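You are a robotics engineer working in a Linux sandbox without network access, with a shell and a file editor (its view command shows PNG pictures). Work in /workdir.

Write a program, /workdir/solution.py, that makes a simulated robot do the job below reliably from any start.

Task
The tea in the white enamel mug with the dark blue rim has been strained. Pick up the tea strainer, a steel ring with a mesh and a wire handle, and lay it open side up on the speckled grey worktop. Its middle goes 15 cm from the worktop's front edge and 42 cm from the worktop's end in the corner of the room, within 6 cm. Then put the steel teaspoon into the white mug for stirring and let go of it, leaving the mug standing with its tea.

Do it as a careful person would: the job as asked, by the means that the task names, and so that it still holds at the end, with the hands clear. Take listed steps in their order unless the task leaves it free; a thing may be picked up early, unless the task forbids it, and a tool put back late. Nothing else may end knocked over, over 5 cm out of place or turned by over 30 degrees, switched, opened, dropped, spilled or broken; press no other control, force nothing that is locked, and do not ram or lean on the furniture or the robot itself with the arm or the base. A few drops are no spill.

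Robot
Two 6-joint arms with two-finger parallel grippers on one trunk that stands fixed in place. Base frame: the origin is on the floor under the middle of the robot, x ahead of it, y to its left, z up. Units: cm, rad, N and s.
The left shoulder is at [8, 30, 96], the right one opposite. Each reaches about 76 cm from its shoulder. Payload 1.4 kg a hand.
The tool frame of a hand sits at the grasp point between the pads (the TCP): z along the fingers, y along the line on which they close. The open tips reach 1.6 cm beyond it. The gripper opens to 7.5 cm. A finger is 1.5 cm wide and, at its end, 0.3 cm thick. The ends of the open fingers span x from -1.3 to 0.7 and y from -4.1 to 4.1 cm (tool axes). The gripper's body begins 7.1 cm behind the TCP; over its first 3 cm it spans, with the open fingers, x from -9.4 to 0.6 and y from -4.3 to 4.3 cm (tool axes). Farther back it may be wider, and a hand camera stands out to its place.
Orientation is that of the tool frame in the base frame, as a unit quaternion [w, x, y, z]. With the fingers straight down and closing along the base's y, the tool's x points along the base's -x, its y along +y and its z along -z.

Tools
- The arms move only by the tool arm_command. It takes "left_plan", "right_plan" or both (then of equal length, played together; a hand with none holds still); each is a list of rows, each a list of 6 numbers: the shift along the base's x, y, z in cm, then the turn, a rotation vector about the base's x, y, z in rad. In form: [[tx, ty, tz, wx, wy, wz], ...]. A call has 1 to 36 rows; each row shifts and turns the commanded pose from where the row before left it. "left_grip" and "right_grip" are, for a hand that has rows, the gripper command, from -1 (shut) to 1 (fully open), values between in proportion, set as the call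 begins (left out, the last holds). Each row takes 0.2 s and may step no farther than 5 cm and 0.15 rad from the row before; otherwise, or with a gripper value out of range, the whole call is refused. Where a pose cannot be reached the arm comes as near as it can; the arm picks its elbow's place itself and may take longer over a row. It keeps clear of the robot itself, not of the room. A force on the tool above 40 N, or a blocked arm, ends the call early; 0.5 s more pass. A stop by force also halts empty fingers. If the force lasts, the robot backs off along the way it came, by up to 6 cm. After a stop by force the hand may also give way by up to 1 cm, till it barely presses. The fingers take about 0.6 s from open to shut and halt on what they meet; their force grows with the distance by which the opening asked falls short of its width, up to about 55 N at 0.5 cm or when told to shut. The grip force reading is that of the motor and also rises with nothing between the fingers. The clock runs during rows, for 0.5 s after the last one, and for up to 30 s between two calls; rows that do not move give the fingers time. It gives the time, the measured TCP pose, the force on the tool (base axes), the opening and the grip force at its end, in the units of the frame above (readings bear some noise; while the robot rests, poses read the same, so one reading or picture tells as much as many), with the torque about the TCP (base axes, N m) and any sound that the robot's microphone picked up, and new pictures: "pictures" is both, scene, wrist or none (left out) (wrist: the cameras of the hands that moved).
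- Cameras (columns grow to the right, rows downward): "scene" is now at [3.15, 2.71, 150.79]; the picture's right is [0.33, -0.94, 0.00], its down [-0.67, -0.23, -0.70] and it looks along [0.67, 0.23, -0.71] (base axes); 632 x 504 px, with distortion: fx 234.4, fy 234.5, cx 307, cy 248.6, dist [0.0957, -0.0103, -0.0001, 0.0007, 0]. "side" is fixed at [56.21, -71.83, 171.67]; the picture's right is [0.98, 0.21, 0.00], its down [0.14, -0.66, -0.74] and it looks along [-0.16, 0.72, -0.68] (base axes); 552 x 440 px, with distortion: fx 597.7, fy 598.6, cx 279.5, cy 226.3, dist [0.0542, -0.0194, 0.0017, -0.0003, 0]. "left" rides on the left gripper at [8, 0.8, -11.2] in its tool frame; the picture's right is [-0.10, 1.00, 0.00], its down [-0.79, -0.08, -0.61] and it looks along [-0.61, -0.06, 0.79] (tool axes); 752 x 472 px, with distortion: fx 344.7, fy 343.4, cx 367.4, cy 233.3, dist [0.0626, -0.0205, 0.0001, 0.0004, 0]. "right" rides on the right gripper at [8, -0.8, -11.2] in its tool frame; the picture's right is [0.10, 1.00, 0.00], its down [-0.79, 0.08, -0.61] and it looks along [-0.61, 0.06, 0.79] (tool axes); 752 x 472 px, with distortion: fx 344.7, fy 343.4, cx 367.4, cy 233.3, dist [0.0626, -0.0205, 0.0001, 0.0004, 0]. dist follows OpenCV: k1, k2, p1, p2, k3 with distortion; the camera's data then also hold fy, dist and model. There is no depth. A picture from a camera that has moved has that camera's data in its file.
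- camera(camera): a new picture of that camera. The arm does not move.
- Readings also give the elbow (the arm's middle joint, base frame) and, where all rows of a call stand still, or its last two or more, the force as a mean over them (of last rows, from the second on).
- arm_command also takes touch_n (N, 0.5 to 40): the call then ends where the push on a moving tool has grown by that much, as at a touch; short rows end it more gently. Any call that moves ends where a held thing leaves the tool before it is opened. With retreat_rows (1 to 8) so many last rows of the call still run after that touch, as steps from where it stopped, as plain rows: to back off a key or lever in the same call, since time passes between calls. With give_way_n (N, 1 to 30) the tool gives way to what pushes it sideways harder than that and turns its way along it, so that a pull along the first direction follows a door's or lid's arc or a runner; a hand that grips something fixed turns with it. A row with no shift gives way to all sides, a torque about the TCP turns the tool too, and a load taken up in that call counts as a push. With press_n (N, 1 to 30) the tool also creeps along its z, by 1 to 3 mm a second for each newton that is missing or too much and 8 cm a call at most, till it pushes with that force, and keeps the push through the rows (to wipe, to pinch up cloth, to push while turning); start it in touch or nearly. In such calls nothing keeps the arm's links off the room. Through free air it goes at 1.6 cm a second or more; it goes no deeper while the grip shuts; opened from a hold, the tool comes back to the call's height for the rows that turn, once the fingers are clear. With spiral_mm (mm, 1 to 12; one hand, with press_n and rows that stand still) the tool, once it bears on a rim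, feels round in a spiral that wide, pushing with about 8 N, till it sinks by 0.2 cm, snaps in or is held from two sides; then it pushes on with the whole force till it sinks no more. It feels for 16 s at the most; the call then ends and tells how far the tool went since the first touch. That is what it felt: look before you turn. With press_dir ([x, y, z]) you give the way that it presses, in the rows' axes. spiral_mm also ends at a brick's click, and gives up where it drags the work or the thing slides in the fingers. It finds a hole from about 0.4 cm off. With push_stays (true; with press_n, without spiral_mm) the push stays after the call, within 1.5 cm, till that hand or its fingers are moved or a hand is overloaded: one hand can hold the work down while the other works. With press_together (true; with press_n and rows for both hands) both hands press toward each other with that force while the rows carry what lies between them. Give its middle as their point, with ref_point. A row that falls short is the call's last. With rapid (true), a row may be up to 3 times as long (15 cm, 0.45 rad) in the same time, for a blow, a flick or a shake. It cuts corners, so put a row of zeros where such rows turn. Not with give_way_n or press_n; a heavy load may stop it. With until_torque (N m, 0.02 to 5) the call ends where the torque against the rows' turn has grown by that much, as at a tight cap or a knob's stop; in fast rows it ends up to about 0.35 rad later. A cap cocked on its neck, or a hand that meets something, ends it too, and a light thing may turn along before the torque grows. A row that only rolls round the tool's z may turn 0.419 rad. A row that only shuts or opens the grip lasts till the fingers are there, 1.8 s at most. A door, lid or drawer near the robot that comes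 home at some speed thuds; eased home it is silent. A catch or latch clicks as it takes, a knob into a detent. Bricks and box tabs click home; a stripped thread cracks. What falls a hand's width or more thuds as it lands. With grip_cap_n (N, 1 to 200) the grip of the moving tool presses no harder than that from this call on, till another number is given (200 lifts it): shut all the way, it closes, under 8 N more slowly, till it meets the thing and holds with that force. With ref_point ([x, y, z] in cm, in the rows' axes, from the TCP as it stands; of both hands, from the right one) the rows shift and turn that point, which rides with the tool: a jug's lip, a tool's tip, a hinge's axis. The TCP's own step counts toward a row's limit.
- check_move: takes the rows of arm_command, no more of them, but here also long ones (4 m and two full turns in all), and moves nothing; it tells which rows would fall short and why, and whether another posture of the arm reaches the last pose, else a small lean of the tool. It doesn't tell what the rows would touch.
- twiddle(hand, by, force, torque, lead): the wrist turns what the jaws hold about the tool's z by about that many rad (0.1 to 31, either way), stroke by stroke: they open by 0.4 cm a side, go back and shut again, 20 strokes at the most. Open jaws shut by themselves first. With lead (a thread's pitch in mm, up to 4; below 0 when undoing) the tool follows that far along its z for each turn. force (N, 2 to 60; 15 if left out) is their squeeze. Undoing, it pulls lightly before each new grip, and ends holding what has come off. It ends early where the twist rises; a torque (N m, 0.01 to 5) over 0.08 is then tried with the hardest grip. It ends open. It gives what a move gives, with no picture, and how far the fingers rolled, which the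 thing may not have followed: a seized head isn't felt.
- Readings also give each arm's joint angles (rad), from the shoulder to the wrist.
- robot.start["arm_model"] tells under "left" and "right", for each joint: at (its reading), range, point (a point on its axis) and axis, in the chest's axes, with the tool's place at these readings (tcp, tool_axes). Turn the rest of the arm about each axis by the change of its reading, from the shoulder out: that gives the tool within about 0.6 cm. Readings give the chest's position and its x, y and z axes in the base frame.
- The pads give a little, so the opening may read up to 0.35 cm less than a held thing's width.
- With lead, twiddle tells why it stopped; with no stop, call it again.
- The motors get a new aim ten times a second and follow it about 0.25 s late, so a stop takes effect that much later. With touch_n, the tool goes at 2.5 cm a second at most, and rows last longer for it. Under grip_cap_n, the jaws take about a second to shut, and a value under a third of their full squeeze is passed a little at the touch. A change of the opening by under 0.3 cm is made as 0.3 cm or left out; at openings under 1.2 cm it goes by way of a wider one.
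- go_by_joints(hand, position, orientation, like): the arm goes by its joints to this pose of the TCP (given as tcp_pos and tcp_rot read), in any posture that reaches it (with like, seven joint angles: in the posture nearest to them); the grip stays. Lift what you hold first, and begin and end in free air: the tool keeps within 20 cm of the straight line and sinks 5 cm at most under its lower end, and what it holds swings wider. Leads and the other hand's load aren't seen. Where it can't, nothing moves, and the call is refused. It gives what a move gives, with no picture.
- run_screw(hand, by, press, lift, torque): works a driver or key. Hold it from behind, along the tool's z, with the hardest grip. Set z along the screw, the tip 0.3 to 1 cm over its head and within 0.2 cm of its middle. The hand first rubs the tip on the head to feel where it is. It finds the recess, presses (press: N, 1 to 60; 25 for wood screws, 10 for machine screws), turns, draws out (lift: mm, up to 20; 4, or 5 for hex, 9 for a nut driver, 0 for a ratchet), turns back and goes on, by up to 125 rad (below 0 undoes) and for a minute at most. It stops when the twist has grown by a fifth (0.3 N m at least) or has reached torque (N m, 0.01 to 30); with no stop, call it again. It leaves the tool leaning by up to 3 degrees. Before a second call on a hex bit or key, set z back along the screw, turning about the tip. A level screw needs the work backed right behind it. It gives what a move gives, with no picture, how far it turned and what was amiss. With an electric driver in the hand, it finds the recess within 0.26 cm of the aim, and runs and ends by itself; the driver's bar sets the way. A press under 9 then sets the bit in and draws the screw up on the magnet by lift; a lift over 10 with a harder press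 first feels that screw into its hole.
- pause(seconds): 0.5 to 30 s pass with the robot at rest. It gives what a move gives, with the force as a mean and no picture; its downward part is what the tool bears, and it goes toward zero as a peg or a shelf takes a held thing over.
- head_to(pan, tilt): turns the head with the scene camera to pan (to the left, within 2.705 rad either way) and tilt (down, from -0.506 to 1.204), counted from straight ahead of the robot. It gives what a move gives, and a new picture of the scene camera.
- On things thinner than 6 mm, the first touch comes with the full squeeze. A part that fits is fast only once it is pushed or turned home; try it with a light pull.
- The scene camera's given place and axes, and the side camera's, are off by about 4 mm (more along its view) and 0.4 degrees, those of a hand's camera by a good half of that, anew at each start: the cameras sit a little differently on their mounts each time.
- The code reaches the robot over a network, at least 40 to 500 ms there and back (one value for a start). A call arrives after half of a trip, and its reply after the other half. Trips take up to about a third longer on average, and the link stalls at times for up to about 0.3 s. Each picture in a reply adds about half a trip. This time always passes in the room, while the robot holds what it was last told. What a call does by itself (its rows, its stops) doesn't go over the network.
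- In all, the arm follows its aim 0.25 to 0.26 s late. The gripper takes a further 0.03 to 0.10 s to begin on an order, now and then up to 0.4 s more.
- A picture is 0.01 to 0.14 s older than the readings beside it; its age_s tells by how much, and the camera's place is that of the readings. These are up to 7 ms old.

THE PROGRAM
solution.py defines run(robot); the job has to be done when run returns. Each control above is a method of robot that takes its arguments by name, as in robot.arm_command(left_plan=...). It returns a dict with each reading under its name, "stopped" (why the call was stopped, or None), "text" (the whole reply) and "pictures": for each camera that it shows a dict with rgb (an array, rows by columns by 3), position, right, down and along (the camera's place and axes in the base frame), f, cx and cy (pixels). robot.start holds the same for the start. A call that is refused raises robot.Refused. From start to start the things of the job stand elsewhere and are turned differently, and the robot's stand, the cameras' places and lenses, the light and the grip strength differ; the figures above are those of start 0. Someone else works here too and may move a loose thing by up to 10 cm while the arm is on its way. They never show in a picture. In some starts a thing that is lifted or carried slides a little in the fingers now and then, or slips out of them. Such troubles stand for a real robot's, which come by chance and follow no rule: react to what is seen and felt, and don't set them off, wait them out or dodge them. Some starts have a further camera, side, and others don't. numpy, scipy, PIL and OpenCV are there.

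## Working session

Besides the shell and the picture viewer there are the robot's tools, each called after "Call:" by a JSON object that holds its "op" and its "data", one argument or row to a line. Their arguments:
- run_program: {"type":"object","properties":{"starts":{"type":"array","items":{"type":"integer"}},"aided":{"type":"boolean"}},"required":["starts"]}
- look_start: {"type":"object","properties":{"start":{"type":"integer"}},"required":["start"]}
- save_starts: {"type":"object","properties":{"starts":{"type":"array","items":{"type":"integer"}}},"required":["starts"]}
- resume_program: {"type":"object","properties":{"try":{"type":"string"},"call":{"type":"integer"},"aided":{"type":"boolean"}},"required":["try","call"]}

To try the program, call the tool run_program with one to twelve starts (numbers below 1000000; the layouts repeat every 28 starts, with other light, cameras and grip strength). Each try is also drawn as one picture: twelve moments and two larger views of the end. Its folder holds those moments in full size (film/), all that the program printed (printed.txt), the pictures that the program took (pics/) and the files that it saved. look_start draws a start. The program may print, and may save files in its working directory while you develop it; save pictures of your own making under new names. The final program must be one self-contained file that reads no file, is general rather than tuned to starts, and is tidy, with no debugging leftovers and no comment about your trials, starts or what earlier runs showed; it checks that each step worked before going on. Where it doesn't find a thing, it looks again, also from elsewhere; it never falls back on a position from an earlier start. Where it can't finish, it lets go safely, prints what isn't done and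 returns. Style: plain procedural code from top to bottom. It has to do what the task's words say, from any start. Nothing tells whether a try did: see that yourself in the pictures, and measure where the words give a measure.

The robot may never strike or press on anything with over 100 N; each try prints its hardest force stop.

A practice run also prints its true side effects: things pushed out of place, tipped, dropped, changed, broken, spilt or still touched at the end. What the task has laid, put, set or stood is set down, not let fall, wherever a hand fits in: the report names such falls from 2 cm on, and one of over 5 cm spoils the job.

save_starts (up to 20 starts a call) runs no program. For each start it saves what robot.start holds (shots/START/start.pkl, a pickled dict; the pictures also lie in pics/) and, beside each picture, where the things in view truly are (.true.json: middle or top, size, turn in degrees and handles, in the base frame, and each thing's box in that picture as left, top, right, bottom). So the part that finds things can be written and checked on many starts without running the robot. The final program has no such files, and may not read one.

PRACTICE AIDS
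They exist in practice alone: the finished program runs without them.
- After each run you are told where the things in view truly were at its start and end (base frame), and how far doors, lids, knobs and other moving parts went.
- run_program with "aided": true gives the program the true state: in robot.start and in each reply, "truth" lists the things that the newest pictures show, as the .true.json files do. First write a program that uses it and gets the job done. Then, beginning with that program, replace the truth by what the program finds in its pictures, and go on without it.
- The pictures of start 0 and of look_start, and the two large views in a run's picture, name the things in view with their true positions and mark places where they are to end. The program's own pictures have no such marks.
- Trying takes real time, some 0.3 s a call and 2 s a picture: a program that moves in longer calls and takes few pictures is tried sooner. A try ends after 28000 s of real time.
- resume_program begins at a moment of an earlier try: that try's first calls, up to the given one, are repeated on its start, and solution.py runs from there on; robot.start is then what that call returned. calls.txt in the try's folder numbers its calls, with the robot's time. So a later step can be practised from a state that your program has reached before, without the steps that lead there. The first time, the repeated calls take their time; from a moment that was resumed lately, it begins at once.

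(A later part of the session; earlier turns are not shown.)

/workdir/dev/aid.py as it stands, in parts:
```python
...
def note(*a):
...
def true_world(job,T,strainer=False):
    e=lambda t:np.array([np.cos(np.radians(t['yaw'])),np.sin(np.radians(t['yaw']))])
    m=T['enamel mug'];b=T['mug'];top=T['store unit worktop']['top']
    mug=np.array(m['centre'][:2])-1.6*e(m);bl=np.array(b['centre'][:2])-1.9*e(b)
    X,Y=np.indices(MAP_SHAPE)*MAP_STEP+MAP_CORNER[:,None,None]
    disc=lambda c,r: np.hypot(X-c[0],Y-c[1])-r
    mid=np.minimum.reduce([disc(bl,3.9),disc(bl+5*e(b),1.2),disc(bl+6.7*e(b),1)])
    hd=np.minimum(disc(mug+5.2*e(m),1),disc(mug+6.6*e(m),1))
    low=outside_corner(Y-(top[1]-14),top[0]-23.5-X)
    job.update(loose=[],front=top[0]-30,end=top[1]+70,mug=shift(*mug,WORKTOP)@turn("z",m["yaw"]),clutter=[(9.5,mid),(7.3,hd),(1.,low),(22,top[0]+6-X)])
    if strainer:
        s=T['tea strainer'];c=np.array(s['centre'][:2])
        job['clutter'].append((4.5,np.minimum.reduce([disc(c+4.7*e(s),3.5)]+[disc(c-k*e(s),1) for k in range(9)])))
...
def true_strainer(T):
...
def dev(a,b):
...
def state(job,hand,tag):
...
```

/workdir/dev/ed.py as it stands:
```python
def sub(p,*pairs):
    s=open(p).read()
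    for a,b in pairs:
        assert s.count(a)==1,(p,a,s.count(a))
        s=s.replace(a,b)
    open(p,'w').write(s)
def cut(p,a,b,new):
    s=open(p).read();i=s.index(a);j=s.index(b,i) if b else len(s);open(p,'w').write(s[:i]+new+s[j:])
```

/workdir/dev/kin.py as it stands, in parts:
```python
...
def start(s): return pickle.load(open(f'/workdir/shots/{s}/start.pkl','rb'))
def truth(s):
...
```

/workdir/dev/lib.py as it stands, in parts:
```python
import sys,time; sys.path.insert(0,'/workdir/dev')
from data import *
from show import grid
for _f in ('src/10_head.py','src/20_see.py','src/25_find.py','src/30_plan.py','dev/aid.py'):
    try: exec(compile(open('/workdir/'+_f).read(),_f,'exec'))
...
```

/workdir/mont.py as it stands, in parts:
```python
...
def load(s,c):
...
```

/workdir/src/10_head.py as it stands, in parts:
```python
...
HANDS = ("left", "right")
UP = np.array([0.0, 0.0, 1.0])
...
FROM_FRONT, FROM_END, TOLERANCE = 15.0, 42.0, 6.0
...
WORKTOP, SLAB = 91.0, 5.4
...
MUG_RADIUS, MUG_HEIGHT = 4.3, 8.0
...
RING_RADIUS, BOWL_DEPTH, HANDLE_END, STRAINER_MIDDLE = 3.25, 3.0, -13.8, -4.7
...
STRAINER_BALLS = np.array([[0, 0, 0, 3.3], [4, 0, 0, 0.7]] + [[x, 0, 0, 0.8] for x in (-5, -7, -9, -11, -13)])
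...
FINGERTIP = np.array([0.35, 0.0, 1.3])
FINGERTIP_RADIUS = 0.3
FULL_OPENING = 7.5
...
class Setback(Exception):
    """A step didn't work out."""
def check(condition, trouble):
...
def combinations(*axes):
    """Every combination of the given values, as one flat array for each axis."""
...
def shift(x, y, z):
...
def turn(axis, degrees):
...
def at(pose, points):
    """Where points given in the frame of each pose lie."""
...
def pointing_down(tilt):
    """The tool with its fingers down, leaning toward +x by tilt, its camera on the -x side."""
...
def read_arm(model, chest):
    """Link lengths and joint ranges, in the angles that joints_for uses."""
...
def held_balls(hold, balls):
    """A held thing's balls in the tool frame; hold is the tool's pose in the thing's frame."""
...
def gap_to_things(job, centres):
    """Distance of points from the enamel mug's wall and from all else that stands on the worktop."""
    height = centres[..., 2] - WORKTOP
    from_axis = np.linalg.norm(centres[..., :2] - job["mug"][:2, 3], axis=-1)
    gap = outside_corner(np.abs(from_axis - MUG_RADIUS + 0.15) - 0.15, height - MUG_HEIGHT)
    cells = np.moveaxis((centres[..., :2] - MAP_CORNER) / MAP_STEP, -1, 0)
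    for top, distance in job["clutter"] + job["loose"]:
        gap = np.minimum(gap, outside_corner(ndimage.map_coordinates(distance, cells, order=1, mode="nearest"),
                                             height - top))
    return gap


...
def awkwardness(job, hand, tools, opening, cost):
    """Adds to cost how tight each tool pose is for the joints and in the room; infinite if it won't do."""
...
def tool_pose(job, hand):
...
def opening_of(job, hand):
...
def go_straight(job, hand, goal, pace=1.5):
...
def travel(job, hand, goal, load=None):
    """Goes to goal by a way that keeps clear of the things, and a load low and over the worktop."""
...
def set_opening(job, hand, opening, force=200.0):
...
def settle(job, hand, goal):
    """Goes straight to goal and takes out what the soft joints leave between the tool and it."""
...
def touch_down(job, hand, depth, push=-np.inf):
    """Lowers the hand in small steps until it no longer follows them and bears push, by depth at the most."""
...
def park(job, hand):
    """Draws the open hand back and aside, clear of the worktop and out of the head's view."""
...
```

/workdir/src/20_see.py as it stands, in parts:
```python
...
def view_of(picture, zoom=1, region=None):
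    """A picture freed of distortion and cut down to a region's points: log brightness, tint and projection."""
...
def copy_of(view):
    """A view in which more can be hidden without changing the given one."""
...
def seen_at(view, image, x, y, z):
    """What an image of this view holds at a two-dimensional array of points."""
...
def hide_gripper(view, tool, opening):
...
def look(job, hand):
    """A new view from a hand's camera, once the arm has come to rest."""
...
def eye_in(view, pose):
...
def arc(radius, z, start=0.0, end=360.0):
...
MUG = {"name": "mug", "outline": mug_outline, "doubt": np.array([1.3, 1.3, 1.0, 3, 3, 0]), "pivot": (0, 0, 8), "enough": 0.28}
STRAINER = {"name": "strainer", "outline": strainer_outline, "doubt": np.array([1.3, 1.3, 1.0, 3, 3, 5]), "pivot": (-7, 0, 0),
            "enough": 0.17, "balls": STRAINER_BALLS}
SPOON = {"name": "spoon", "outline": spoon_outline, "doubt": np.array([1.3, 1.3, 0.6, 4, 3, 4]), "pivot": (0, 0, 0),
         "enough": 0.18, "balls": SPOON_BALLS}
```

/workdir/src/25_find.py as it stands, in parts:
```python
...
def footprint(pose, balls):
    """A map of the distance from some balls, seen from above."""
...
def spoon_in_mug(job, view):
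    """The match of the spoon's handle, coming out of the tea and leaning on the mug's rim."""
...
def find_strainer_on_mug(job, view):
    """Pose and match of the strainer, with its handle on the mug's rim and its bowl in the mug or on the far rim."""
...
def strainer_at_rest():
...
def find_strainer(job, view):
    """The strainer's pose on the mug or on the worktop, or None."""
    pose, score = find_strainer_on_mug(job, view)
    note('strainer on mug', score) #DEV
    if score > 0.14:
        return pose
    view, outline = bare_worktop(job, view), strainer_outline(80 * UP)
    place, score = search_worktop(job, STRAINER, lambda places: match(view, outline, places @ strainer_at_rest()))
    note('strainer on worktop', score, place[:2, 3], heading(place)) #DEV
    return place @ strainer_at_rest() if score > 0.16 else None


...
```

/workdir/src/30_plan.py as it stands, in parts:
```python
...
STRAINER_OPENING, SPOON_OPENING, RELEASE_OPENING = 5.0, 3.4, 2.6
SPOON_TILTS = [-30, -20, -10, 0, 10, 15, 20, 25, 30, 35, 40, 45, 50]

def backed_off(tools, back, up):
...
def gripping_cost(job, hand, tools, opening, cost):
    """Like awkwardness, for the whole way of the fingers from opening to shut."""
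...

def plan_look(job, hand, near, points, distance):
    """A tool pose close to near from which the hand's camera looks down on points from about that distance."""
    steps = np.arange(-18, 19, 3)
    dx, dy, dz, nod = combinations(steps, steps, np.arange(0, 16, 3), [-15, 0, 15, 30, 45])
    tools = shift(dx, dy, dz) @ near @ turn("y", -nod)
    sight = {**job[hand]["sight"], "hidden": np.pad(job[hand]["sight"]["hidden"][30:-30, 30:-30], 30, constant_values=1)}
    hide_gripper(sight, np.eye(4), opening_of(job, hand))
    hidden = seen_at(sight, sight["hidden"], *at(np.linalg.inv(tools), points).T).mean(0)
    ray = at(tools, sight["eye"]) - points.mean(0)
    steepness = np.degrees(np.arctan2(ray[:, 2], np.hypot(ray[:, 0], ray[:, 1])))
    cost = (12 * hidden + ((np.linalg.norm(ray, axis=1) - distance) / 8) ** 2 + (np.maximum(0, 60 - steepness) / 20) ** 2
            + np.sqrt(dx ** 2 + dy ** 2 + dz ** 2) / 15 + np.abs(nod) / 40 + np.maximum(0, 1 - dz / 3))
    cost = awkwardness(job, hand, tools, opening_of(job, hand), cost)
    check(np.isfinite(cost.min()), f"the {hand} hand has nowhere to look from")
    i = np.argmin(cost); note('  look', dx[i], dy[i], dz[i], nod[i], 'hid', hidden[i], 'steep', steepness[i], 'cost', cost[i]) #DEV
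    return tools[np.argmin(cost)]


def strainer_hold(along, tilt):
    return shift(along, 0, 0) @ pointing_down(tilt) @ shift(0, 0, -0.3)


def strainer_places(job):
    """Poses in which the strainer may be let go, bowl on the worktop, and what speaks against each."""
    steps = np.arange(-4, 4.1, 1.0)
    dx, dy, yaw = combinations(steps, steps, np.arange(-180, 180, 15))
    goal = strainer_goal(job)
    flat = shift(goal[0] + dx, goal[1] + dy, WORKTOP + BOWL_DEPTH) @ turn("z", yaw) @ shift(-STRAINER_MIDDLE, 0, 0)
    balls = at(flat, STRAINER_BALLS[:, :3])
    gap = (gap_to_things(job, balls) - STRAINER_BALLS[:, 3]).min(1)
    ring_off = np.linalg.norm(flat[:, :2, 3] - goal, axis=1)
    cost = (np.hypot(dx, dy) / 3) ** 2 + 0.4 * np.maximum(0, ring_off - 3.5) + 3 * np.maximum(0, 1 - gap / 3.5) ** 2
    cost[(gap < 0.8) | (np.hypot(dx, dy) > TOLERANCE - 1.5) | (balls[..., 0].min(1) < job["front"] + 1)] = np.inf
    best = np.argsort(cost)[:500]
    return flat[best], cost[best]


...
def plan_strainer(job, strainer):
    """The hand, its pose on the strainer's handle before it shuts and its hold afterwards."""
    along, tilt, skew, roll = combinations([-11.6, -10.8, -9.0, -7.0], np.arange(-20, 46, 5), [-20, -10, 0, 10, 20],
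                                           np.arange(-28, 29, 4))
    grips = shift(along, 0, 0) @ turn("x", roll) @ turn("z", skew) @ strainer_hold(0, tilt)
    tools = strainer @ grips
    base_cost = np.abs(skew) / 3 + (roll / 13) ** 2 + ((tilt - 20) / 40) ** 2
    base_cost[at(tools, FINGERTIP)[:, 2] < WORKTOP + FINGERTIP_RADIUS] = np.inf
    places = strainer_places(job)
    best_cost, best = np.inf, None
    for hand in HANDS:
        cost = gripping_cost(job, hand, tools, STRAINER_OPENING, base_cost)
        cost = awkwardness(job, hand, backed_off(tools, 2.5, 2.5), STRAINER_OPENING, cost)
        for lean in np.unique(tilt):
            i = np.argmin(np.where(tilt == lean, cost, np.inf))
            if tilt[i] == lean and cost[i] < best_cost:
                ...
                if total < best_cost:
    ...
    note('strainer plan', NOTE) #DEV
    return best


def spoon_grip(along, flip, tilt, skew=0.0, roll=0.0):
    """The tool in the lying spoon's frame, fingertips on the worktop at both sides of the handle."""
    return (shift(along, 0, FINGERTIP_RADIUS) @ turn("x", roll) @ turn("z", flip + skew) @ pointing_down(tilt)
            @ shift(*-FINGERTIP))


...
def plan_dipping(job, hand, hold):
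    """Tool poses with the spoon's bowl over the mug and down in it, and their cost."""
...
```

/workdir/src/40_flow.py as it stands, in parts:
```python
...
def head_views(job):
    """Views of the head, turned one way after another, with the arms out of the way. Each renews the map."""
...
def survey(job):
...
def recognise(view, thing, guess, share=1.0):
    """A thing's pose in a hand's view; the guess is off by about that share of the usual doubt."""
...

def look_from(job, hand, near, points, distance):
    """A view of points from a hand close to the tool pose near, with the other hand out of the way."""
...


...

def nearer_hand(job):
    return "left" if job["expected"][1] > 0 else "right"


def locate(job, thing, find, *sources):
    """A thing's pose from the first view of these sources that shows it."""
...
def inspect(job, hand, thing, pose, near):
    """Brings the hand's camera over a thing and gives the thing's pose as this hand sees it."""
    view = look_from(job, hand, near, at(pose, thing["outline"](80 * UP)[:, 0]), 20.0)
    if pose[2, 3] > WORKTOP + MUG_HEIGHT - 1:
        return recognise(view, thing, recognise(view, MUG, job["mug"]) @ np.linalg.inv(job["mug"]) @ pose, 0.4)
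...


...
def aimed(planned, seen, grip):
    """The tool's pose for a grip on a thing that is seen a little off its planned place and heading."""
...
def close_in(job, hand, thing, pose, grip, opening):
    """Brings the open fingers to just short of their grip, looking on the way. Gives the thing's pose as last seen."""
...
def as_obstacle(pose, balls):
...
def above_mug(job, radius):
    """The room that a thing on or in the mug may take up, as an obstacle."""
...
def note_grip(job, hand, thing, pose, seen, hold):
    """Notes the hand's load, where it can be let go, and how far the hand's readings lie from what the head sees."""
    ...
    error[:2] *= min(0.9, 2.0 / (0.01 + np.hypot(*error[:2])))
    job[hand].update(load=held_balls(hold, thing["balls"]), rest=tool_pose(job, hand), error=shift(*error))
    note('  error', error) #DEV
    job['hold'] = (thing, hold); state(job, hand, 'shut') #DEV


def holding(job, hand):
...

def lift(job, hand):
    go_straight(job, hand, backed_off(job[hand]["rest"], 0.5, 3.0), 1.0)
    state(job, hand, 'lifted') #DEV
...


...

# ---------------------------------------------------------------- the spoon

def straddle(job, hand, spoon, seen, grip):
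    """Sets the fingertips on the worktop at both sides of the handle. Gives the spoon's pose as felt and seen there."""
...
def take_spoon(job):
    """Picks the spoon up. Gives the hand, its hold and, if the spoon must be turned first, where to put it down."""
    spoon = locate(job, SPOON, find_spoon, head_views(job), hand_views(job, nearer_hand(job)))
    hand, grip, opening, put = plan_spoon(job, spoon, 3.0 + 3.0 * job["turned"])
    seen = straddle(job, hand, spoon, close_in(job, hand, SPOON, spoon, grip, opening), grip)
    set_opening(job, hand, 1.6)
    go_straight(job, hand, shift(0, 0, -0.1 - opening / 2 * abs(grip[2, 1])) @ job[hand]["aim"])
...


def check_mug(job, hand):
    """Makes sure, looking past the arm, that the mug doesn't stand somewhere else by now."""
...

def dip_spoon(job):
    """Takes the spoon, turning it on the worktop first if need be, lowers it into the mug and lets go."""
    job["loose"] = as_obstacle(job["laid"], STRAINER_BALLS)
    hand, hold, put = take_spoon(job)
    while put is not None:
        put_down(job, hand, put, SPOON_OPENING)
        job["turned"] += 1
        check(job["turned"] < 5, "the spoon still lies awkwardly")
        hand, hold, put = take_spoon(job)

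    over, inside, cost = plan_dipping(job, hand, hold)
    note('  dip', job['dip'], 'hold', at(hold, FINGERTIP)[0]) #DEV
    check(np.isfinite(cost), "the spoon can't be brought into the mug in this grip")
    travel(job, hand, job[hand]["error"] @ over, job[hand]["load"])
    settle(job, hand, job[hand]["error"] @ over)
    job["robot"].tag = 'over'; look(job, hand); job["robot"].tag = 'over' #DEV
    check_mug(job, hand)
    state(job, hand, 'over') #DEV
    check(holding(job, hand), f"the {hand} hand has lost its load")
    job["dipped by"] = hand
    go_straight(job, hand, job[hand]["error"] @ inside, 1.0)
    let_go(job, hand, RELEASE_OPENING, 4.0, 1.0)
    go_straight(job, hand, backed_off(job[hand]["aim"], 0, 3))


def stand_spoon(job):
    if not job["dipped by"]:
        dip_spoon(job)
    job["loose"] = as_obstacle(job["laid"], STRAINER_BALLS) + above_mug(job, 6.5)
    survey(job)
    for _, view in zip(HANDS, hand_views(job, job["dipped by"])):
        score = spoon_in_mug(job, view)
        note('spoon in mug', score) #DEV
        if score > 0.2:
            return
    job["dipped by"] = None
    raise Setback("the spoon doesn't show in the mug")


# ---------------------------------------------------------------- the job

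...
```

```bash
cd /workdir && cp -r src src_012 && cat > /tmp/e1.py <<'E'
import sys; sys.path.insert(0,'/workdir/dev')
from ed import *
sub('src/10_head.py',
('''    for top, distance in job["clutter"] + job["loose"]:''','''    for top, distance in job["clutter"] + job["strainer room"] + job["spoon room"]:'''))

cut('src/30_plan.py','def plan_look(','def strainer_hold(','''def plan_look(job, hand, near, points, distance, spins):
    """A tool pose close to near from which the hand's camera looks down on points from about that distance."""
    steps = np.arange(-18, 19, 3)
    dx, dy, dz, nod, spin = combinations(steps, steps, np.arange(0, 16, 3), [-15, 0, 15, 30, 45], spins)
    tools = shift(dx, dy, dz) @ near @ turn("y", -nod) @ turn("z", spin)
    cost = np.sqrt(dx ** 2 + dy ** 2 + dz ** 2) / 15 + np.abs(nod) / 40 + np.abs(spin) / 300 + np.maximum(0, 1 - dz / 3)
    cost = awkwardness(job, hand, tools, opening_of(job, hand), cost)
    check(np.isfinite(cost.min()), f"the {hand} hand has nowhere to look from")
    NOTE = np.c_[dx, dy, dz, nod, spin][np.isfinite(cost)] #DEV
    tools, cost = tools[np.isfinite(cost)], cost[np.isfinite(cost)]
    sight = {**job[hand]["sight"], "hidden": np.pad(job[hand]["sight"]["hidden"][30:-30, 30:-30], 30, constant_values=1)}
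    hide_gripper(sight, np.eye(4), opening_of(job, hand))
    hidden = seen_at(sight, sight["hidden"], *at(np.linalg.inv(tools), points).T).mean(0)
    ray = at(tools, sight["eye"]) - points.mean(0)
    steepness = np.degrees(np.arctan2(ray[:, 2], np.hypot(ray[:, 0], ray[:, 1])))
    cost += 12 * hidden + ((np.linalg.norm(ray, axis=1) - distance) / 8) ** 2 + (np.maximum(0, 60 - steepness) / 20) ** 2
    i = np.argmin(cost); note('  look', hand, NOTE[i], 'hid', hidden[i], 'steep', steepness[i], 'dist', np.linalg.norm(ray[i]), 'cost', cost[i]) #DEV
    return tools[np.argmin(cost)]


def plan_overlook(job, hand, spot):
    """A tool pose from which the hand's camera sees both the mug and the surroundings of a spot."""
    height = np.interp(np.linalg.norm(spot - job["mug"][:2, 3]), [4, 12], [MUG_HEIGHT, 1])
    x, y = spot - job[hand]["base"][:2]
    facing = shift(*spot, WORKTOP) @ turn("z", np.degrees(np.arctan2(y, x)))
    points = np.r_[at(job["mug"], arc(MUG_RADIUS, MUG_HEIGHT)), at(facing, np.r_[arc(4, height), arc(10, height)])]
    return plan_look(job, hand, facing @ shift(-6, 0, 15) @ pointing_down(20.0), points[::2], 26.0, [-100, -60, 0, 60, 100])


def digging(tools, opening):
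    """How far into the worktop the lower fingertip would be."""
    return np.maximum(0, WORKTOP + opening / 2 * np.abs(tools[:, 2, 1]) - at(tools, FINGERTIP)[:, 2])


''')
cut('src/30_plan.py','def strainer_places(','def spoon_grip(','''def on_edge(hold, side):
    """What becomes of a hold on the strainer when its flat handle snaps on edge toward that side."""
    return turn("x", np.copysign(90, side) - np.degrees(np.arcsin(hold[2, 1]))) @ hold


def strainer_goal(job):
    return np.array([job["front"] + FROM_FRONT, job["end"] - FROM_END])


def strainer_places(job, within=TOLERANCE - 1.5):
    """Poses near its goal in which the strainer may be let go, bowl on the worktop, and what speaks against each."""
    steps = np.linspace(-0.9, 0.9, 9) * within
    dx, dy, yaw = combinations(steps, steps, np.arange(-180, 180, 15))
    goal = strainer_goal(job)
    flat = shift(goal[0] + dx, goal[1] + dy, WORKTOP + BOWL_DEPTH) @ turn("z", yaw) @ shift(-STRAINER_MIDDLE, 0, 0)
    balls = at(flat, STRAINER_BALLS[:, :3])
    gap = (gap_to_things(job, balls) - STRAINER_BALLS[:, 3]).min(1)
    ring_off = np.linalg.norm(flat[:, :2, 3] - goal, axis=1)
    cost = ((1.5 * np.hypot(dx, dy) / within) ** 2 + 0.4 * np.maximum(0, ring_off + 1 - within)
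            + 3 * np.maximum(0, 1 - gap / 3.5) ** 2)
    cost[(gap < 0.8) | (np.hypot(dx, dy) > within) | (balls[..., 0].min(1) < job["front"] + 1)] = np.inf
    best = np.argsort(cost)[:500]
    return flat[best], cost[best]


def plan_laying(job, hand, hold, places):
    """The best tool pose for letting go of the strainer, and its cost."""
    flat, place_cost = places
    index, slope, roll = combinations(np.arange(len(flat)), [9, 4, 0], [-40, -25, -12, 0, 12, 25, 40])
    index = index.astype(int)
    tools = flat[index] @ turn("y", -slope) @ turn("x", roll) @ hold
    cost = place_cost[index] + (9 - slope) / 9 + (roll / 20) ** 2 + 2 * digging(tools, STRAINER_OPENING)
    cost = awkwardness(job, hand, tools, STRAINER_OPENING, cost)
    cost = awkwardness(job, hand, backed_off(tools, 1, 4), STRAINER_OPENING, cost)
    return tools[np.argmin(cost)], cost.min()


def plan_strainer(job, strainer):
    """The hand, its pose on the strainer's handle before it shuts and its hold afterwards."""
    rolls = np.r_[-60:-30:8, -28:29:4, 36:61:8]
    along, tilt, skew, roll = combinations([-11.6, -10.8, -9.0, -7.0, -5.5], np.arange(-40, 46, 5), np.arange(-30, 31, 10), rolls)
    grips = shift(along, 0, 0) @ turn("x", roll) @ turn("z", skew) @ strainer_hold(0, tilt)
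    tools = strainer @ grips
    base_cost = np.abs(skew) / 3 + (roll / 13) ** 2 + ((tilt - 20) / 40) ** 2 + 2 * digging(tools, STRAINER_OPENING)
    base_cost += np.maximum(0, along + 7)
    base_cost[at(tools, FINGERTIP)[:, 2] < WORKTOP + FINGERTIP_RADIUS] = np.inf
    best_cost, best = np.inf, None
    for within in (TOLERANCE - 1.5, ANYWHERE):
        places = strainer_places(job, within)
        for hand in HANDS:
            cost = gripping_cost(job, hand, tools, STRAINER_OPENING, base_cost)
            cost = awkwardness(job, hand, backed_off(tools, 2.5, 2.5), STRAINER_OPENING, cost)
            for lean in np.unique(tilt):
                i = np.argmin(np.where(tilt == lean, cost, np.inf))
                if tilt[i] == lean and cost[i] < best_cost:
                    hold = turn("x", roll[i]) @ strainer_hold(along[i], lean)
                    likely_hold = on_edge(hold, roll[i]) if abs(roll[i]) > 30 else hold
                    total = cost[i] + plan_laying(job, hand, likely_hold, places)[1]
                    if total < best_cost:
                        best_cost, best = total, (hand, grips[i], hold)
                        NOTE = (hand, along[i], lean, skew[i], roll[i], cost[i], total, within) #DEV
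        if best:
            note('strainer plan', NOTE) #DEV
            return best
    raise Setback("no grip on the strainer is within reach")


''')
sub('src/30_plan.py',
('''    return best


def strainer_goal(job):
    return np.array([job["front"] + FROM_FRONT, job["end"] - FROM_END])
''','''    return best
'''),
('''SPOON_TILTS = [''','''ANYWHERE = 20.0  # how far from its goal the strainer may be put down to be taken in a better grip
SPOON_TILTS = ['''))
sub('dev/aid.py',('job.update(loose=[],','job["strainer room"]=[];job["spoon room"]=[];job.update('))
E
python /tmp/e1.py && cd dev && cat > t15.py <<'E'
import lib,io
from lib import *
d=start(0);job={h:{**read_arm(d['arm_model'][h],np.array([0,0,96.])),'failed':[]} for h in HANDS}
job['reply']=d
for h in HANDS:
    tool,view=tool_pose(job,h),view_of(d['pictures'][h])
    job[h]['sight']={"matrix": view["matrix"] @ tool, "eye": eye_in(view, tool),"hidden": view["hidden"]}
if sys.argv[1]=='o':
  for s in (0,2,4,14,17,24):
    T=truth(s);true_world(job,T)
    job['spoon room']=[(MUG_HEIGHT + 4, footprint(job["mug"], np.array([[0, 0, 0, 9.]])))]
    for spot in (job['mug'][:2,3],strainer_goal(job)):
      for h in HANDS:
        t=time.time();print(s,spot.round(),end=' ');plan_overlook(job,h,spot)
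  print(time.time()-t)
else:
  for s in (4,24,17):
    T=truth(s);true_world(job,T)
    for yaw in range(-180,180,45):
        p=shift(*strainer_goal(job)-[3,3],WORKTOP)@turn('z',yaw)@shift(4.5,0,0)@strainer_at_rest()
        t=time.time();print(s,yaw,end=' ')
        try: plan_strainer(job,p)
        except Setback as e: print(e)
  print(time.time()-t)
E
python t15.py o; python t15.py g
```

```text
0 [45. -0.]   look left [-3 -3 3 0 -100] hid 0.06 steep 52.7 dist 25.98 cost 2
0 [45. -0.]   look right [-3 3 3 0 100] hid 0.06 steep 52.4 dist 26.02 cost 1.98
0 [48. 20.]   look left [-3 0 0 0 0] hid 0.05 steep 41.29 dist 29.27 cost 2.82
0 [48. 20.]   look right [0 -9 3 15 -100] hid 0.05 steep 58.57 dist 29.32 cost 2.39
2 [45.  6.]   look left [-3 -3 3 0 -100] hid 0.08 steep 52.35 dist 26.1 cost 1.89
2 [45.  6.]   look right [3 -3 6 15 -100] hid 0.05 steep 55.82 dist 28.28 cost 1.9
2 [53. 20.]   look left [-3 0 0 0 0] hid 0.05 steep 44.8 dist 27.41 cost 2.59
2 [53. 20.]   look right [0 -6 6 30 -100] hid 0.08 steep 58.89 dist 30.95 cost 3.21
4 [50.  8.]   look left [3 3 6 15 100] hid 0.05 steep 56.91 dist 27.85 cost 1.86
4 [50.  8.]   look right [3 -3 3 15 -100] hid 0.06 steep 52.21 dist 25.81 cost 2.15
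4 [53. 20.]   look left [0 0 3 15 100] hid 0.11 steep 57.46 dist 29.61 cost 2.48
4 [53. 20.]   look right [0 -6 6 30 -100] hid 0.05 steep 57.3 dist 31.49 cost 2.92
14 [58.  6.]   look left [3 3 3 15 100] hid 0.05 steep 53.37 dist 25.33 cost 2.13
14 [58.  6.]   look right [0 -6 6 30 -100] hid 0.03 steep 46.36 dist 30.22 cost 2.78
14 [68. 20.]   look left [-6 0 3 15 100] hid 0.19 steep 53.18 dist 31.18 cost 4.02
14 [68. 20.]   look right [-6 -9 6 45 -100] hid 0.03 steep 48.1 dist 32.75 cost 3.74
17 [65.  2.]   look left [0 6 6 30 100] hid 0.03 steep 46.41 dist 30.07 cost 2.76
17 [65.  2.]   look right [0 -6 6 30 -100] hid 0.03 steep 46.65 dist 30.08 cost 2.81
17 [68. 20.]   look left [0 -3 6 30 100] hid 0.13 steep 57.49 dist 31.32 cost 3.68
17 [68. 20.]   look right [-3 -12 6 45 -100] hid 0.1 steep 46.47 dist 33.62 cost 4.9
24 [59.  6.]   look left [0 6 6 15 100] hid 0.03 steep 51.07 dist 29.99 cost 2.23
24 [59.  6.]   look right [0 -6 6 30 -100] hid 0.03 steep 46.37 dist 30.21 cost 2.78
24 [68. 20.]   look left [-6 0 3 15 100] hid 0.19 steep 52.99 dist 31.25 cost 4.04
24 [68. 20.]   look right [-6 -9 6 45 -100] hid 0.03 steep 47.98 dist 32.81 cost 3.76
0.034856319427490234
4 -180 strainer plan [left -5.5 -40 30 52 33.84 40.91 4.5]
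4 -135 strainer plan [left -7 -5 10 16 7.29 8.29 4.5]
4 -90 strainer plan [left -7 10 0 4 0.43 0.65 4.5]
4 -45 strainer plan [left -7 25 0 0 0.02 0.22 4.5]
4 0 strainer plan [left -7 40 0 -8 1.61 1.8 4.5]
4 45 strainer plan [left -5.5 -5 0 -12 5.16 5.99 4.5]
4 90 strainer plan [left -7 -15 0 -8 2.18 3.48 4.5]
4 135 strainer plan [left -5.5 -30 -30 -4 14.42 15.82 4.5]
24 -180 no grip on the strainer is within reach
24 -135 strainer plan [left -9 -30 0 28 12.11 14.02 4.5]
24 -90 strainer plan [left -7 25 20 24 11.32 12.06 4.5]
24 -45 strainer plan [left -7 35 0 0 0.69 1.18 4.5]
24 0 strainer plan [left -7 40 0 -4 0.51 0.7 4.5]
24 45 strainer plan [left -7 25 0 -20 4.26 5.59 4.5]
24 90 strainer plan [left -7 -10 0 -36 10.59 14.96 4.5]
24 135 strainer plan [left -5.5 -35 -20 -36 21.48 28.02 4.5]
17 -180 no grip on the strainer is within reach
17 -135 strainer plan [left -5.5 -30 0 28 8.83 11.04 4.5]
17 -90 strainer plan [left -7 30 0 28 6.29 6.78 4.5]
17 -45 strainer plan [left -7 35 0 0 0.68 1.19 4.5]
17 0 strainer plan [left -7 40 0 0 0.25 0.47 4.5]
17 45 strainer plan [left -7 35 0 -16 2.06 2.49 4.5]
17 90 strainer plan [left -7 -30 10 -28 10.97 13.42 4.5]
17 135 strainer plan [left -5.5 -35 -20 -36 21.45 26.72 4.5]
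0.15720057487487793
```

```bash
cd /workdir && cat > /tmp/e2.py <<'E'
import sys; sys.path.insert(0,'/workdir/dev')
from ed import *
sub('src/30_plan.py',
('''def strainer_hold(along, tilt):
    return shift(along, 0, 0) @ pointing_down(tilt) @ shift(0, 0, -0.3)
''','''def strainer_grip(along, flip, tilt, skew, roll):
    """The tool in the strainer's frame, with the handle between the pads."""
    return shift(along, 0, 0) @ turn("x", roll) @ turn("z", flip + skew) @ pointing_down(tilt) @ shift(0, 0, -0.3)
'''),
('np.degrees(np.arcsin(hold[2, 1]))','np.degrees(np.arctan(hold[2, 1] / hold[1, 1]))'),
('''    rolls = np.r_[-60:-30:8, -28:29:4, 36:61:8]
    along, tilt, skew, roll = combinations([-11.6, -10.8, -9.0, -7.0, -5.5], np.arange(-40, 46, 5), np.arange(-30, 31, 10), rolls)
    grips = shift(along, 0, 0) @ turn("x", roll) @ turn("z", skew) @ strainer_hold(0, tilt)
''','''    along, flip, tilt, skew, roll = combinations([-11.6, -10.8, -9.0, -7.0, -5.5], [0, 180], np.arange(-30, 46, 5),
                                                 np.arange(-30, 31, 10), np.r_[-60:-30:8, -28:29:4, 36:61:8])
    grips = strainer_grip(along, flip, tilt, skew, roll)
'''),
('''    base_cost += np.maximum(0, along + 7)
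''','''    base_cost += np.maximum(0, along + 7) + flip / 45
'''),
('''hold = turn("x", roll[i]) @ strainer_hold(along[i], lean)''','''hold = strainer_grip(along[i], flip[i], lean, 0, roll[i])'''))

sub('src/25_find.py',
('''    pose, score = find_strainer_on_mug(job, view)
    note('strainer on mug', score) #DEV
    if score > 0.14:
        return pose
''','''    if not job["set down"]:
        pose, score = find_strainer_on_mug(job, view)
        note('strainer on mug', score) #DEV
        if score > 0.14:
            return pose
'''))

cut('src/40_flow.py','def look_from(','def nearer_hand(','''def look_from(job, hand, tool):
    """A view from a hand at that tool pose, with the other hand out of the way."""
    park(job, HANDS[1 - HANDS.index(hand)])
    travel(job, hand, tool)
    job["robot"].tag = job["tag"] #DEV
    return look(job, hand)


def hand_views(job, first, spot):
    """Views round a spot from one hand after the other, each set true by where the mug is in it."""
    for aside in ([0, 0], [0, 9], [0, -9], [10, 0]):
        for hand in sorted(HANDS, key=lambda name: name != first):
            job["tag"] = 'overlook' #DEV
            view = look_from(job, hand, plan_overlook(job, hand, spot + aside))
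            error = recognise(view, MUG, job["mug"], 1.5) @ np.linalg.inv(job["mug"])
            yield {**copy_of(view), "matrix": view["matrix"] @ error, "eye": eye_in(view, error)}


''')
sub('src/40_flow.py',
('''def nearer_hand(job):
    return "left" if job["expected"][1] > 0 else "right"
''','''def views_of_expected(job):
    return hand_views(job, "left" if job["expected"][1] > -2 else "right", job["expected"])
'''),
('''    view = look_from(job, hand, near, at(pose, thing["outline"](80 * UP)[:, 0]), 20.0)
''','''    job["tag"] = 'wide' #DEV
    view = look_from(job, hand, plan_look(job, hand, near, at(pose, thing["outline"](80 * UP)[:, 0]), 20.0, [0]))
'''),
('''    job[hand].update(load=held_balls(hold, thing["balls"]), rest=tool_pose(job, hand), error=shift(*error))
''','''    job[hand].update(load=held_balls(hold, thing["balls"]), rest=tool_pose(job, hand), error=shift(*error))
    job["set down"] &= thing is not STRAINER
'''))
cut('src/40_flow.py','def lift(','# ---------------------------------------------------------------- the spoon','''def lift(job, hand, height):
    go_straight(job, hand, backed_off(job[hand]["rest"], 0.5, height), 1.0)
    state(job, hand, 'lifted') #DEV
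    check(holding(job, hand), f"the {hand} hand has lost its load")
    job[hand]["failed"] = []


def let_go(job, hand, opening):
    """Opens the fingers and draws them out lengthwise before they rise, so that they take nothing along."""
    arm = job[hand]
    state(job, hand, 'down') #DEV
    set_opening(job, hand, opening)
    arm["load"], job["expected"] = None, at(tool_pose(job, hand), arm["load"][:, :3].mean(0))[:2]
    go_straight(job, hand, backed_off(arm["aim"], 4.0, 0.6), 1.0)
    go_straight(job, hand, backed_off(arm["aim"], 0, 2.0))
    state(job, hand, 'free') #DEV


def put_down(job, hand, tool, opening):
    """Carries the load to a tool pose, feels for the worktop and lets go."""
    tool = job[hand]["error"] @ tool
    travel(job, hand, backed_off(tool, 0, 3.5), job[hand]["load"])
    state(job, hand, 'over') #DEV
    check(holding(job, hand), f"the {hand} hand has lost its load")
    job[hand]["rest"] = tool
    go_straight(job, hand, backed_off(tool, 0, 1.4), 0.8)
    touch_down(job, hand, 3.2)
    job["set down"] = True
    let_go(job, hand, opening)


def empty_hands(job):
    """After a setback, puts back what a hand still holds, and opens a hand that has lost its load."""
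    for hand in HANDS:
        arm = job[hand]
        if holding(job, hand) and np.linalg.norm(tool_pose(job, hand)[:3, 3] - arm["rest"][:3, 3]) > 1:
            travel(job, hand, backed_off(arm["rest"], 0.5, 3.0), arm["load"])
            go_straight(job, hand, arm["rest"], 0.8)
        if arm["load"] is not None:
            let_go(job, hand, min(opening_of(job, hand) + 2.2, FULL_OPENING))


# ---------------------------------------------------------------- the strainer

def locate_strainer(job):
    """The strainer's pose, and whether it has been set down and lies in its place."""
    job["laid"] = None
    strainer = locate(job, STRAINER, find_strainer, views_of_expected(job))
    job["strainer room"] = as_obstacle(strainer, STRAINER_BALLS)
    off = np.linalg.norm(at(strainer, [STRAINER_MIDDLE, 0, 0])[:2] - strainer_goal(job))
    note('  strainer off', dev(true_strainer(job['robot'].T), strainer) if job['robot'].T else '', 'laid off goal' if job["set down"] else '', off) #DEV
    if job["set down"] and off < TOLERANCE - 1:
        job["laid"] = strainer
    return strainer, job["laid"] is not None


def take_strainer(job, strainer):
    """Picks the strainer up by its handle."""
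    room, job["strainer room"] = job["strainer room"], []
    try:
        hand, grip, hold = plan_strainer(job, strainer)
    finally:
        job["strainer room"] = room
    seen = close_in(job, hand, STRAINER, strainer, grip, STRAINER_OPENING)
    settle(job, hand, aimed(strainer, seen, grip))
    job["robot"].tag = 'at' #DEV
    seen = recognise(look(job, hand), STRAINER, seen, 0.25)
    set_opening(job, hand, 0, 14.0)  # a hard squeeze would snap the flat handle on edge
    _, across, up = tool_pose(job, hand)[:3, 1] @ seen[:3, :3]
    job[hand]["holds"] = hold, on_edge(hold, across * up)
    note_grip(job, hand, STRAINER, strainer, seen, hold)
    if not 0.05 < opening_of(job, hand) < 2.2:
        let_go(job, hand, STRAINER_OPENING)
        raise Setback("the fingers haven't got the strainer by its handle")
    lift(job, hand, 4.0)


def carry_strainer(job, hand):
    """Lays the held strainer in its place or, if this hold doesn't allow that, near it."""
    flat_hold, edge_hold = job[hand]["holds"]
    hold = flat_hold if opening_of(job, hand) > 0.6 else edge_hold
    job['hold'] = (STRAINER, hold) #DEV
    job[hand]["load"], job["strainer room"] = held_balls(hold, STRAINER_BALLS), []
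    place, cost = plan_laying(job, hand, hold, strainer_places(job))
    if not np.isfinite(cost):
        place, cost = plan_laying(job, hand, hold, strainer_places(job, ANYWHERE))
    check(np.isfinite(cost), "the strainer can't be laid down in this grip")
    put_down(job, hand, place, STRAINER_OPENING)
    job["strainer room"] = as_obstacle(place @ np.linalg.inv(hold), STRAINER_BALLS)


def lay_strainer(job):
    """Sees to it that the strainer lies in its place."""
    if not any(holding(job, hand) for hand in HANDS):
        empty_hands(job)
        if not job["set down"]:
            job["strainer room"] = above_mug(job, 9.0)
        survey(job)
        strainer, in_place = locate_strainer(job)
        if in_place:
            return
        take_strainer(job, strainer)
    carry_strainer(job, "left" if holding(job, "left") else "right")
    check(locate_strainer(job)[1], "the strainer doesn't lie in its place")


''')
cut('src/40_flow.py','def dip_spoon(',None,'''def dip_spoon(job):
    """Takes the spoon, turning it on the worktop first if need be, lowers it into the mug and lets go."""
    hand, hold, put = take_spoon(job)
    while put is not None:
        put_down(job, hand, put, SPOON_OPENING)
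        job["turned"] += 1
        check(job["turned"] < 5, "the spoon still lies awkwardly")
        hand, hold, put = take_spoon(job)

    over, inside, cost = plan_dipping(job, hand, hold)
    note('  dip', job['dip'], 'hold', at(hold, FINGERTIP)[0]) #DEV
    check(np.isfinite(cost), "the spoon can't be brought into the mug in this grip")
    travel(job, hand, job[hand]["error"] @ over, job[hand]["load"])
    settle(job, hand, job[hand]["error"] @ over)
    job["robot"].tag = 'over'; look(job, hand); job["robot"].tag = 'over' #DEV
    check_mug(job, hand)
    state(job, hand, 'over') #DEV
    check(holding(job, hand), f"the {hand} hand has lost its load")
    go_straight(job, hand, job[hand]["error"] @ inside, 1.0)
    let_go(job, hand, RELEASE_OPENING)


def spoon_stands_in_mug(job):
    """Whether a spoon that has been in a hand now shows in the mug, to one hand or the other."""
    if not job["spoon hand"]:
        return False
    job["spoon room"] = above_mug(job, 6.5)
    survey(job)
    for _, view in zip(HANDS, hand_views(job, job["spoon hand"], job["mug"][:2, 3])):
        score = spoon_in_mug(job, view)
        note('spoon in mug', score) #DEV
        if score > 0.2:
            return True
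    return False


def stand_spoon(job):
    """Sees to it that the spoon stands in the mug."""
    empty_hands(job)
    if not spoon_stands_in_mug(job):
        dip_spoon(job)
        check(spoon_stands_in_mug(job), "the spoon doesn't show in the mug")


# ---------------------------------------------------------------- the job

def keep_trying(job, step, times):
    """Repeats a step, from a new look each time, until it has worked. False if it doesn't."""
    for _ in range(times):
        try:
            step(job)
            return True
        except (Setback, job["robot"].Refused) as trouble:
            print("Setback:", trouble)
            note('SETBACK', len(job['robot'].log) - 1, trouble) #DEV
    return False


def lower_loads(job):
    """Sets down what the hands hold right where they are."""
    for hand in HANDS:
        if holding(job, hand):
            touch_down(job, hand, tool_pose(job, hand)[2, 3] - WORKTOP)
            let_go(job, hand, STRAINER_OPENING)


def park_both(job):
    for hand in HANDS:
        park(job, hand)


def do_steps(job):
    """Does the steps in their order. Gives what isn't done in the end, or None."""
    if not keep_trying(job, lay_strainer, 10):
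        return "the strainer isn't in its place, and the spoon isn't in the mug"
    job["expected"] = job["mug"][:2, 3]
    if not keep_trying(job, stand_spoon, 12):
        return "the spoon isn't in the mug"
    job["expected"] = at(job["laid"], [STRAINER_MIDDLE, 0, 0])[:2]
    if not keep_trying(job, lay_strainer, 6):
        return "the strainer is no longer in its place"
    return None


def run(robot):
    job = {"robot": robot, "reply": robot.start, "head": None, "ruled out": [], "strainer room": [], "spoon room": [],
           "set down": False, "laid": None, "spoon hand": None, "turned": 0, "on edge": 0}
    for hand in HANDS:
        tool, view = tool_pose(job, hand), view_of(robot.start["pictures"][hand])
        sight = {"matrix": view["matrix"] @ tool, "eye": eye_in(view, tool), "hidden": view["hidden"]}
        job[hand] = read_arm(robot.start["arm_model"][hand], np.array(robot.start["chest position"]))
        job[hand].update(aim=tool, sight=sight, load=None, failed=[])
    undone = do_steps(job)
    if undone:
        print(f"Not done: {undone}.")
    if not keep_trying(job, empty_hands, 2):
        keep_trying(job, lower_loads, 2)
    if not keep_trying(job, park_both, 3):
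        print("Not done: the hands aren't clear.")
''')
sub('src/40_flow.py',
('''    spoon = locate(job, SPOON, find_spoon, head_views(job), hand_views(job, nearer_hand(job)))
''','''    spoon = locate(job, SPOON, find_spoon, head_views(job), views_of_expected(job))
    job["spoon room"] = []
'''),
('''    seen = straddle(job, hand, spoon, close_in(job, hand, SPOON, spoon, grip, opening), grip)
''','''    seen = close_in(job, hand, SPOON, spoon, grip, opening)
    job["spoon hand"] = None
    seen = straddle(job, hand, spoon, seen, grip)
'''),
('''    lift(job, hand)
    return hand, hold, put''','''    job["spoon hand"] = hand
    lift(job, hand, 3.0)
    return hand, hold, put'''),
('''    room, job["strainer room"] = job["strainer room"], []
    try:
        hand, grip, hold = plan_strainer(job, strainer)
    finally:
        job["strainer room"] = room
''','''    hand, grip, hold = plan_strainer({**job, "strainer room": []}, strainer)
'''))
E
python /tmp/e2.py && grep -n '"loose"\|dipped by\|nearer_hand\|strainer_hold' src/*.py; ./build.sh; cd dev; python t3.py 0 2 14 17 24 | cut -c1-200
```

```text
1482 solution.py
0 1.4 5.0 strainer [left -11.6 25 0 0 0.55 1.13 4.5] spoon [right -3.8 0 30 0 0 0.6 1.22] 
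2 1.1 6.7 strainer [left -11.6 25 0 0 0.58 0.76 4.5] spoon [right 0.6 180 40 0 8 1.23 to 49.9 -14 -165 0 1.55 5.78] 
14 0.7 5.6 strainer [left -11.6 35 0 16 2.46 3.01 4.5] spoon [right -2.8 180 35 0 -8 3.02 7.32] 
17 0.8 4.2 strainer [left -11.6 45 0 24 5.16 5.94 4.5] spoon [right 0.6 180 35 0 -8 2.2 to 58.9 -8 -60 45 5.59 13.9] 
24 0.6 5.3 strainer [left -11.6 40 0 16 2.61 3.16 4.5] spoon [right -2.8 180 40 0 0 1.43 7.49] 
```

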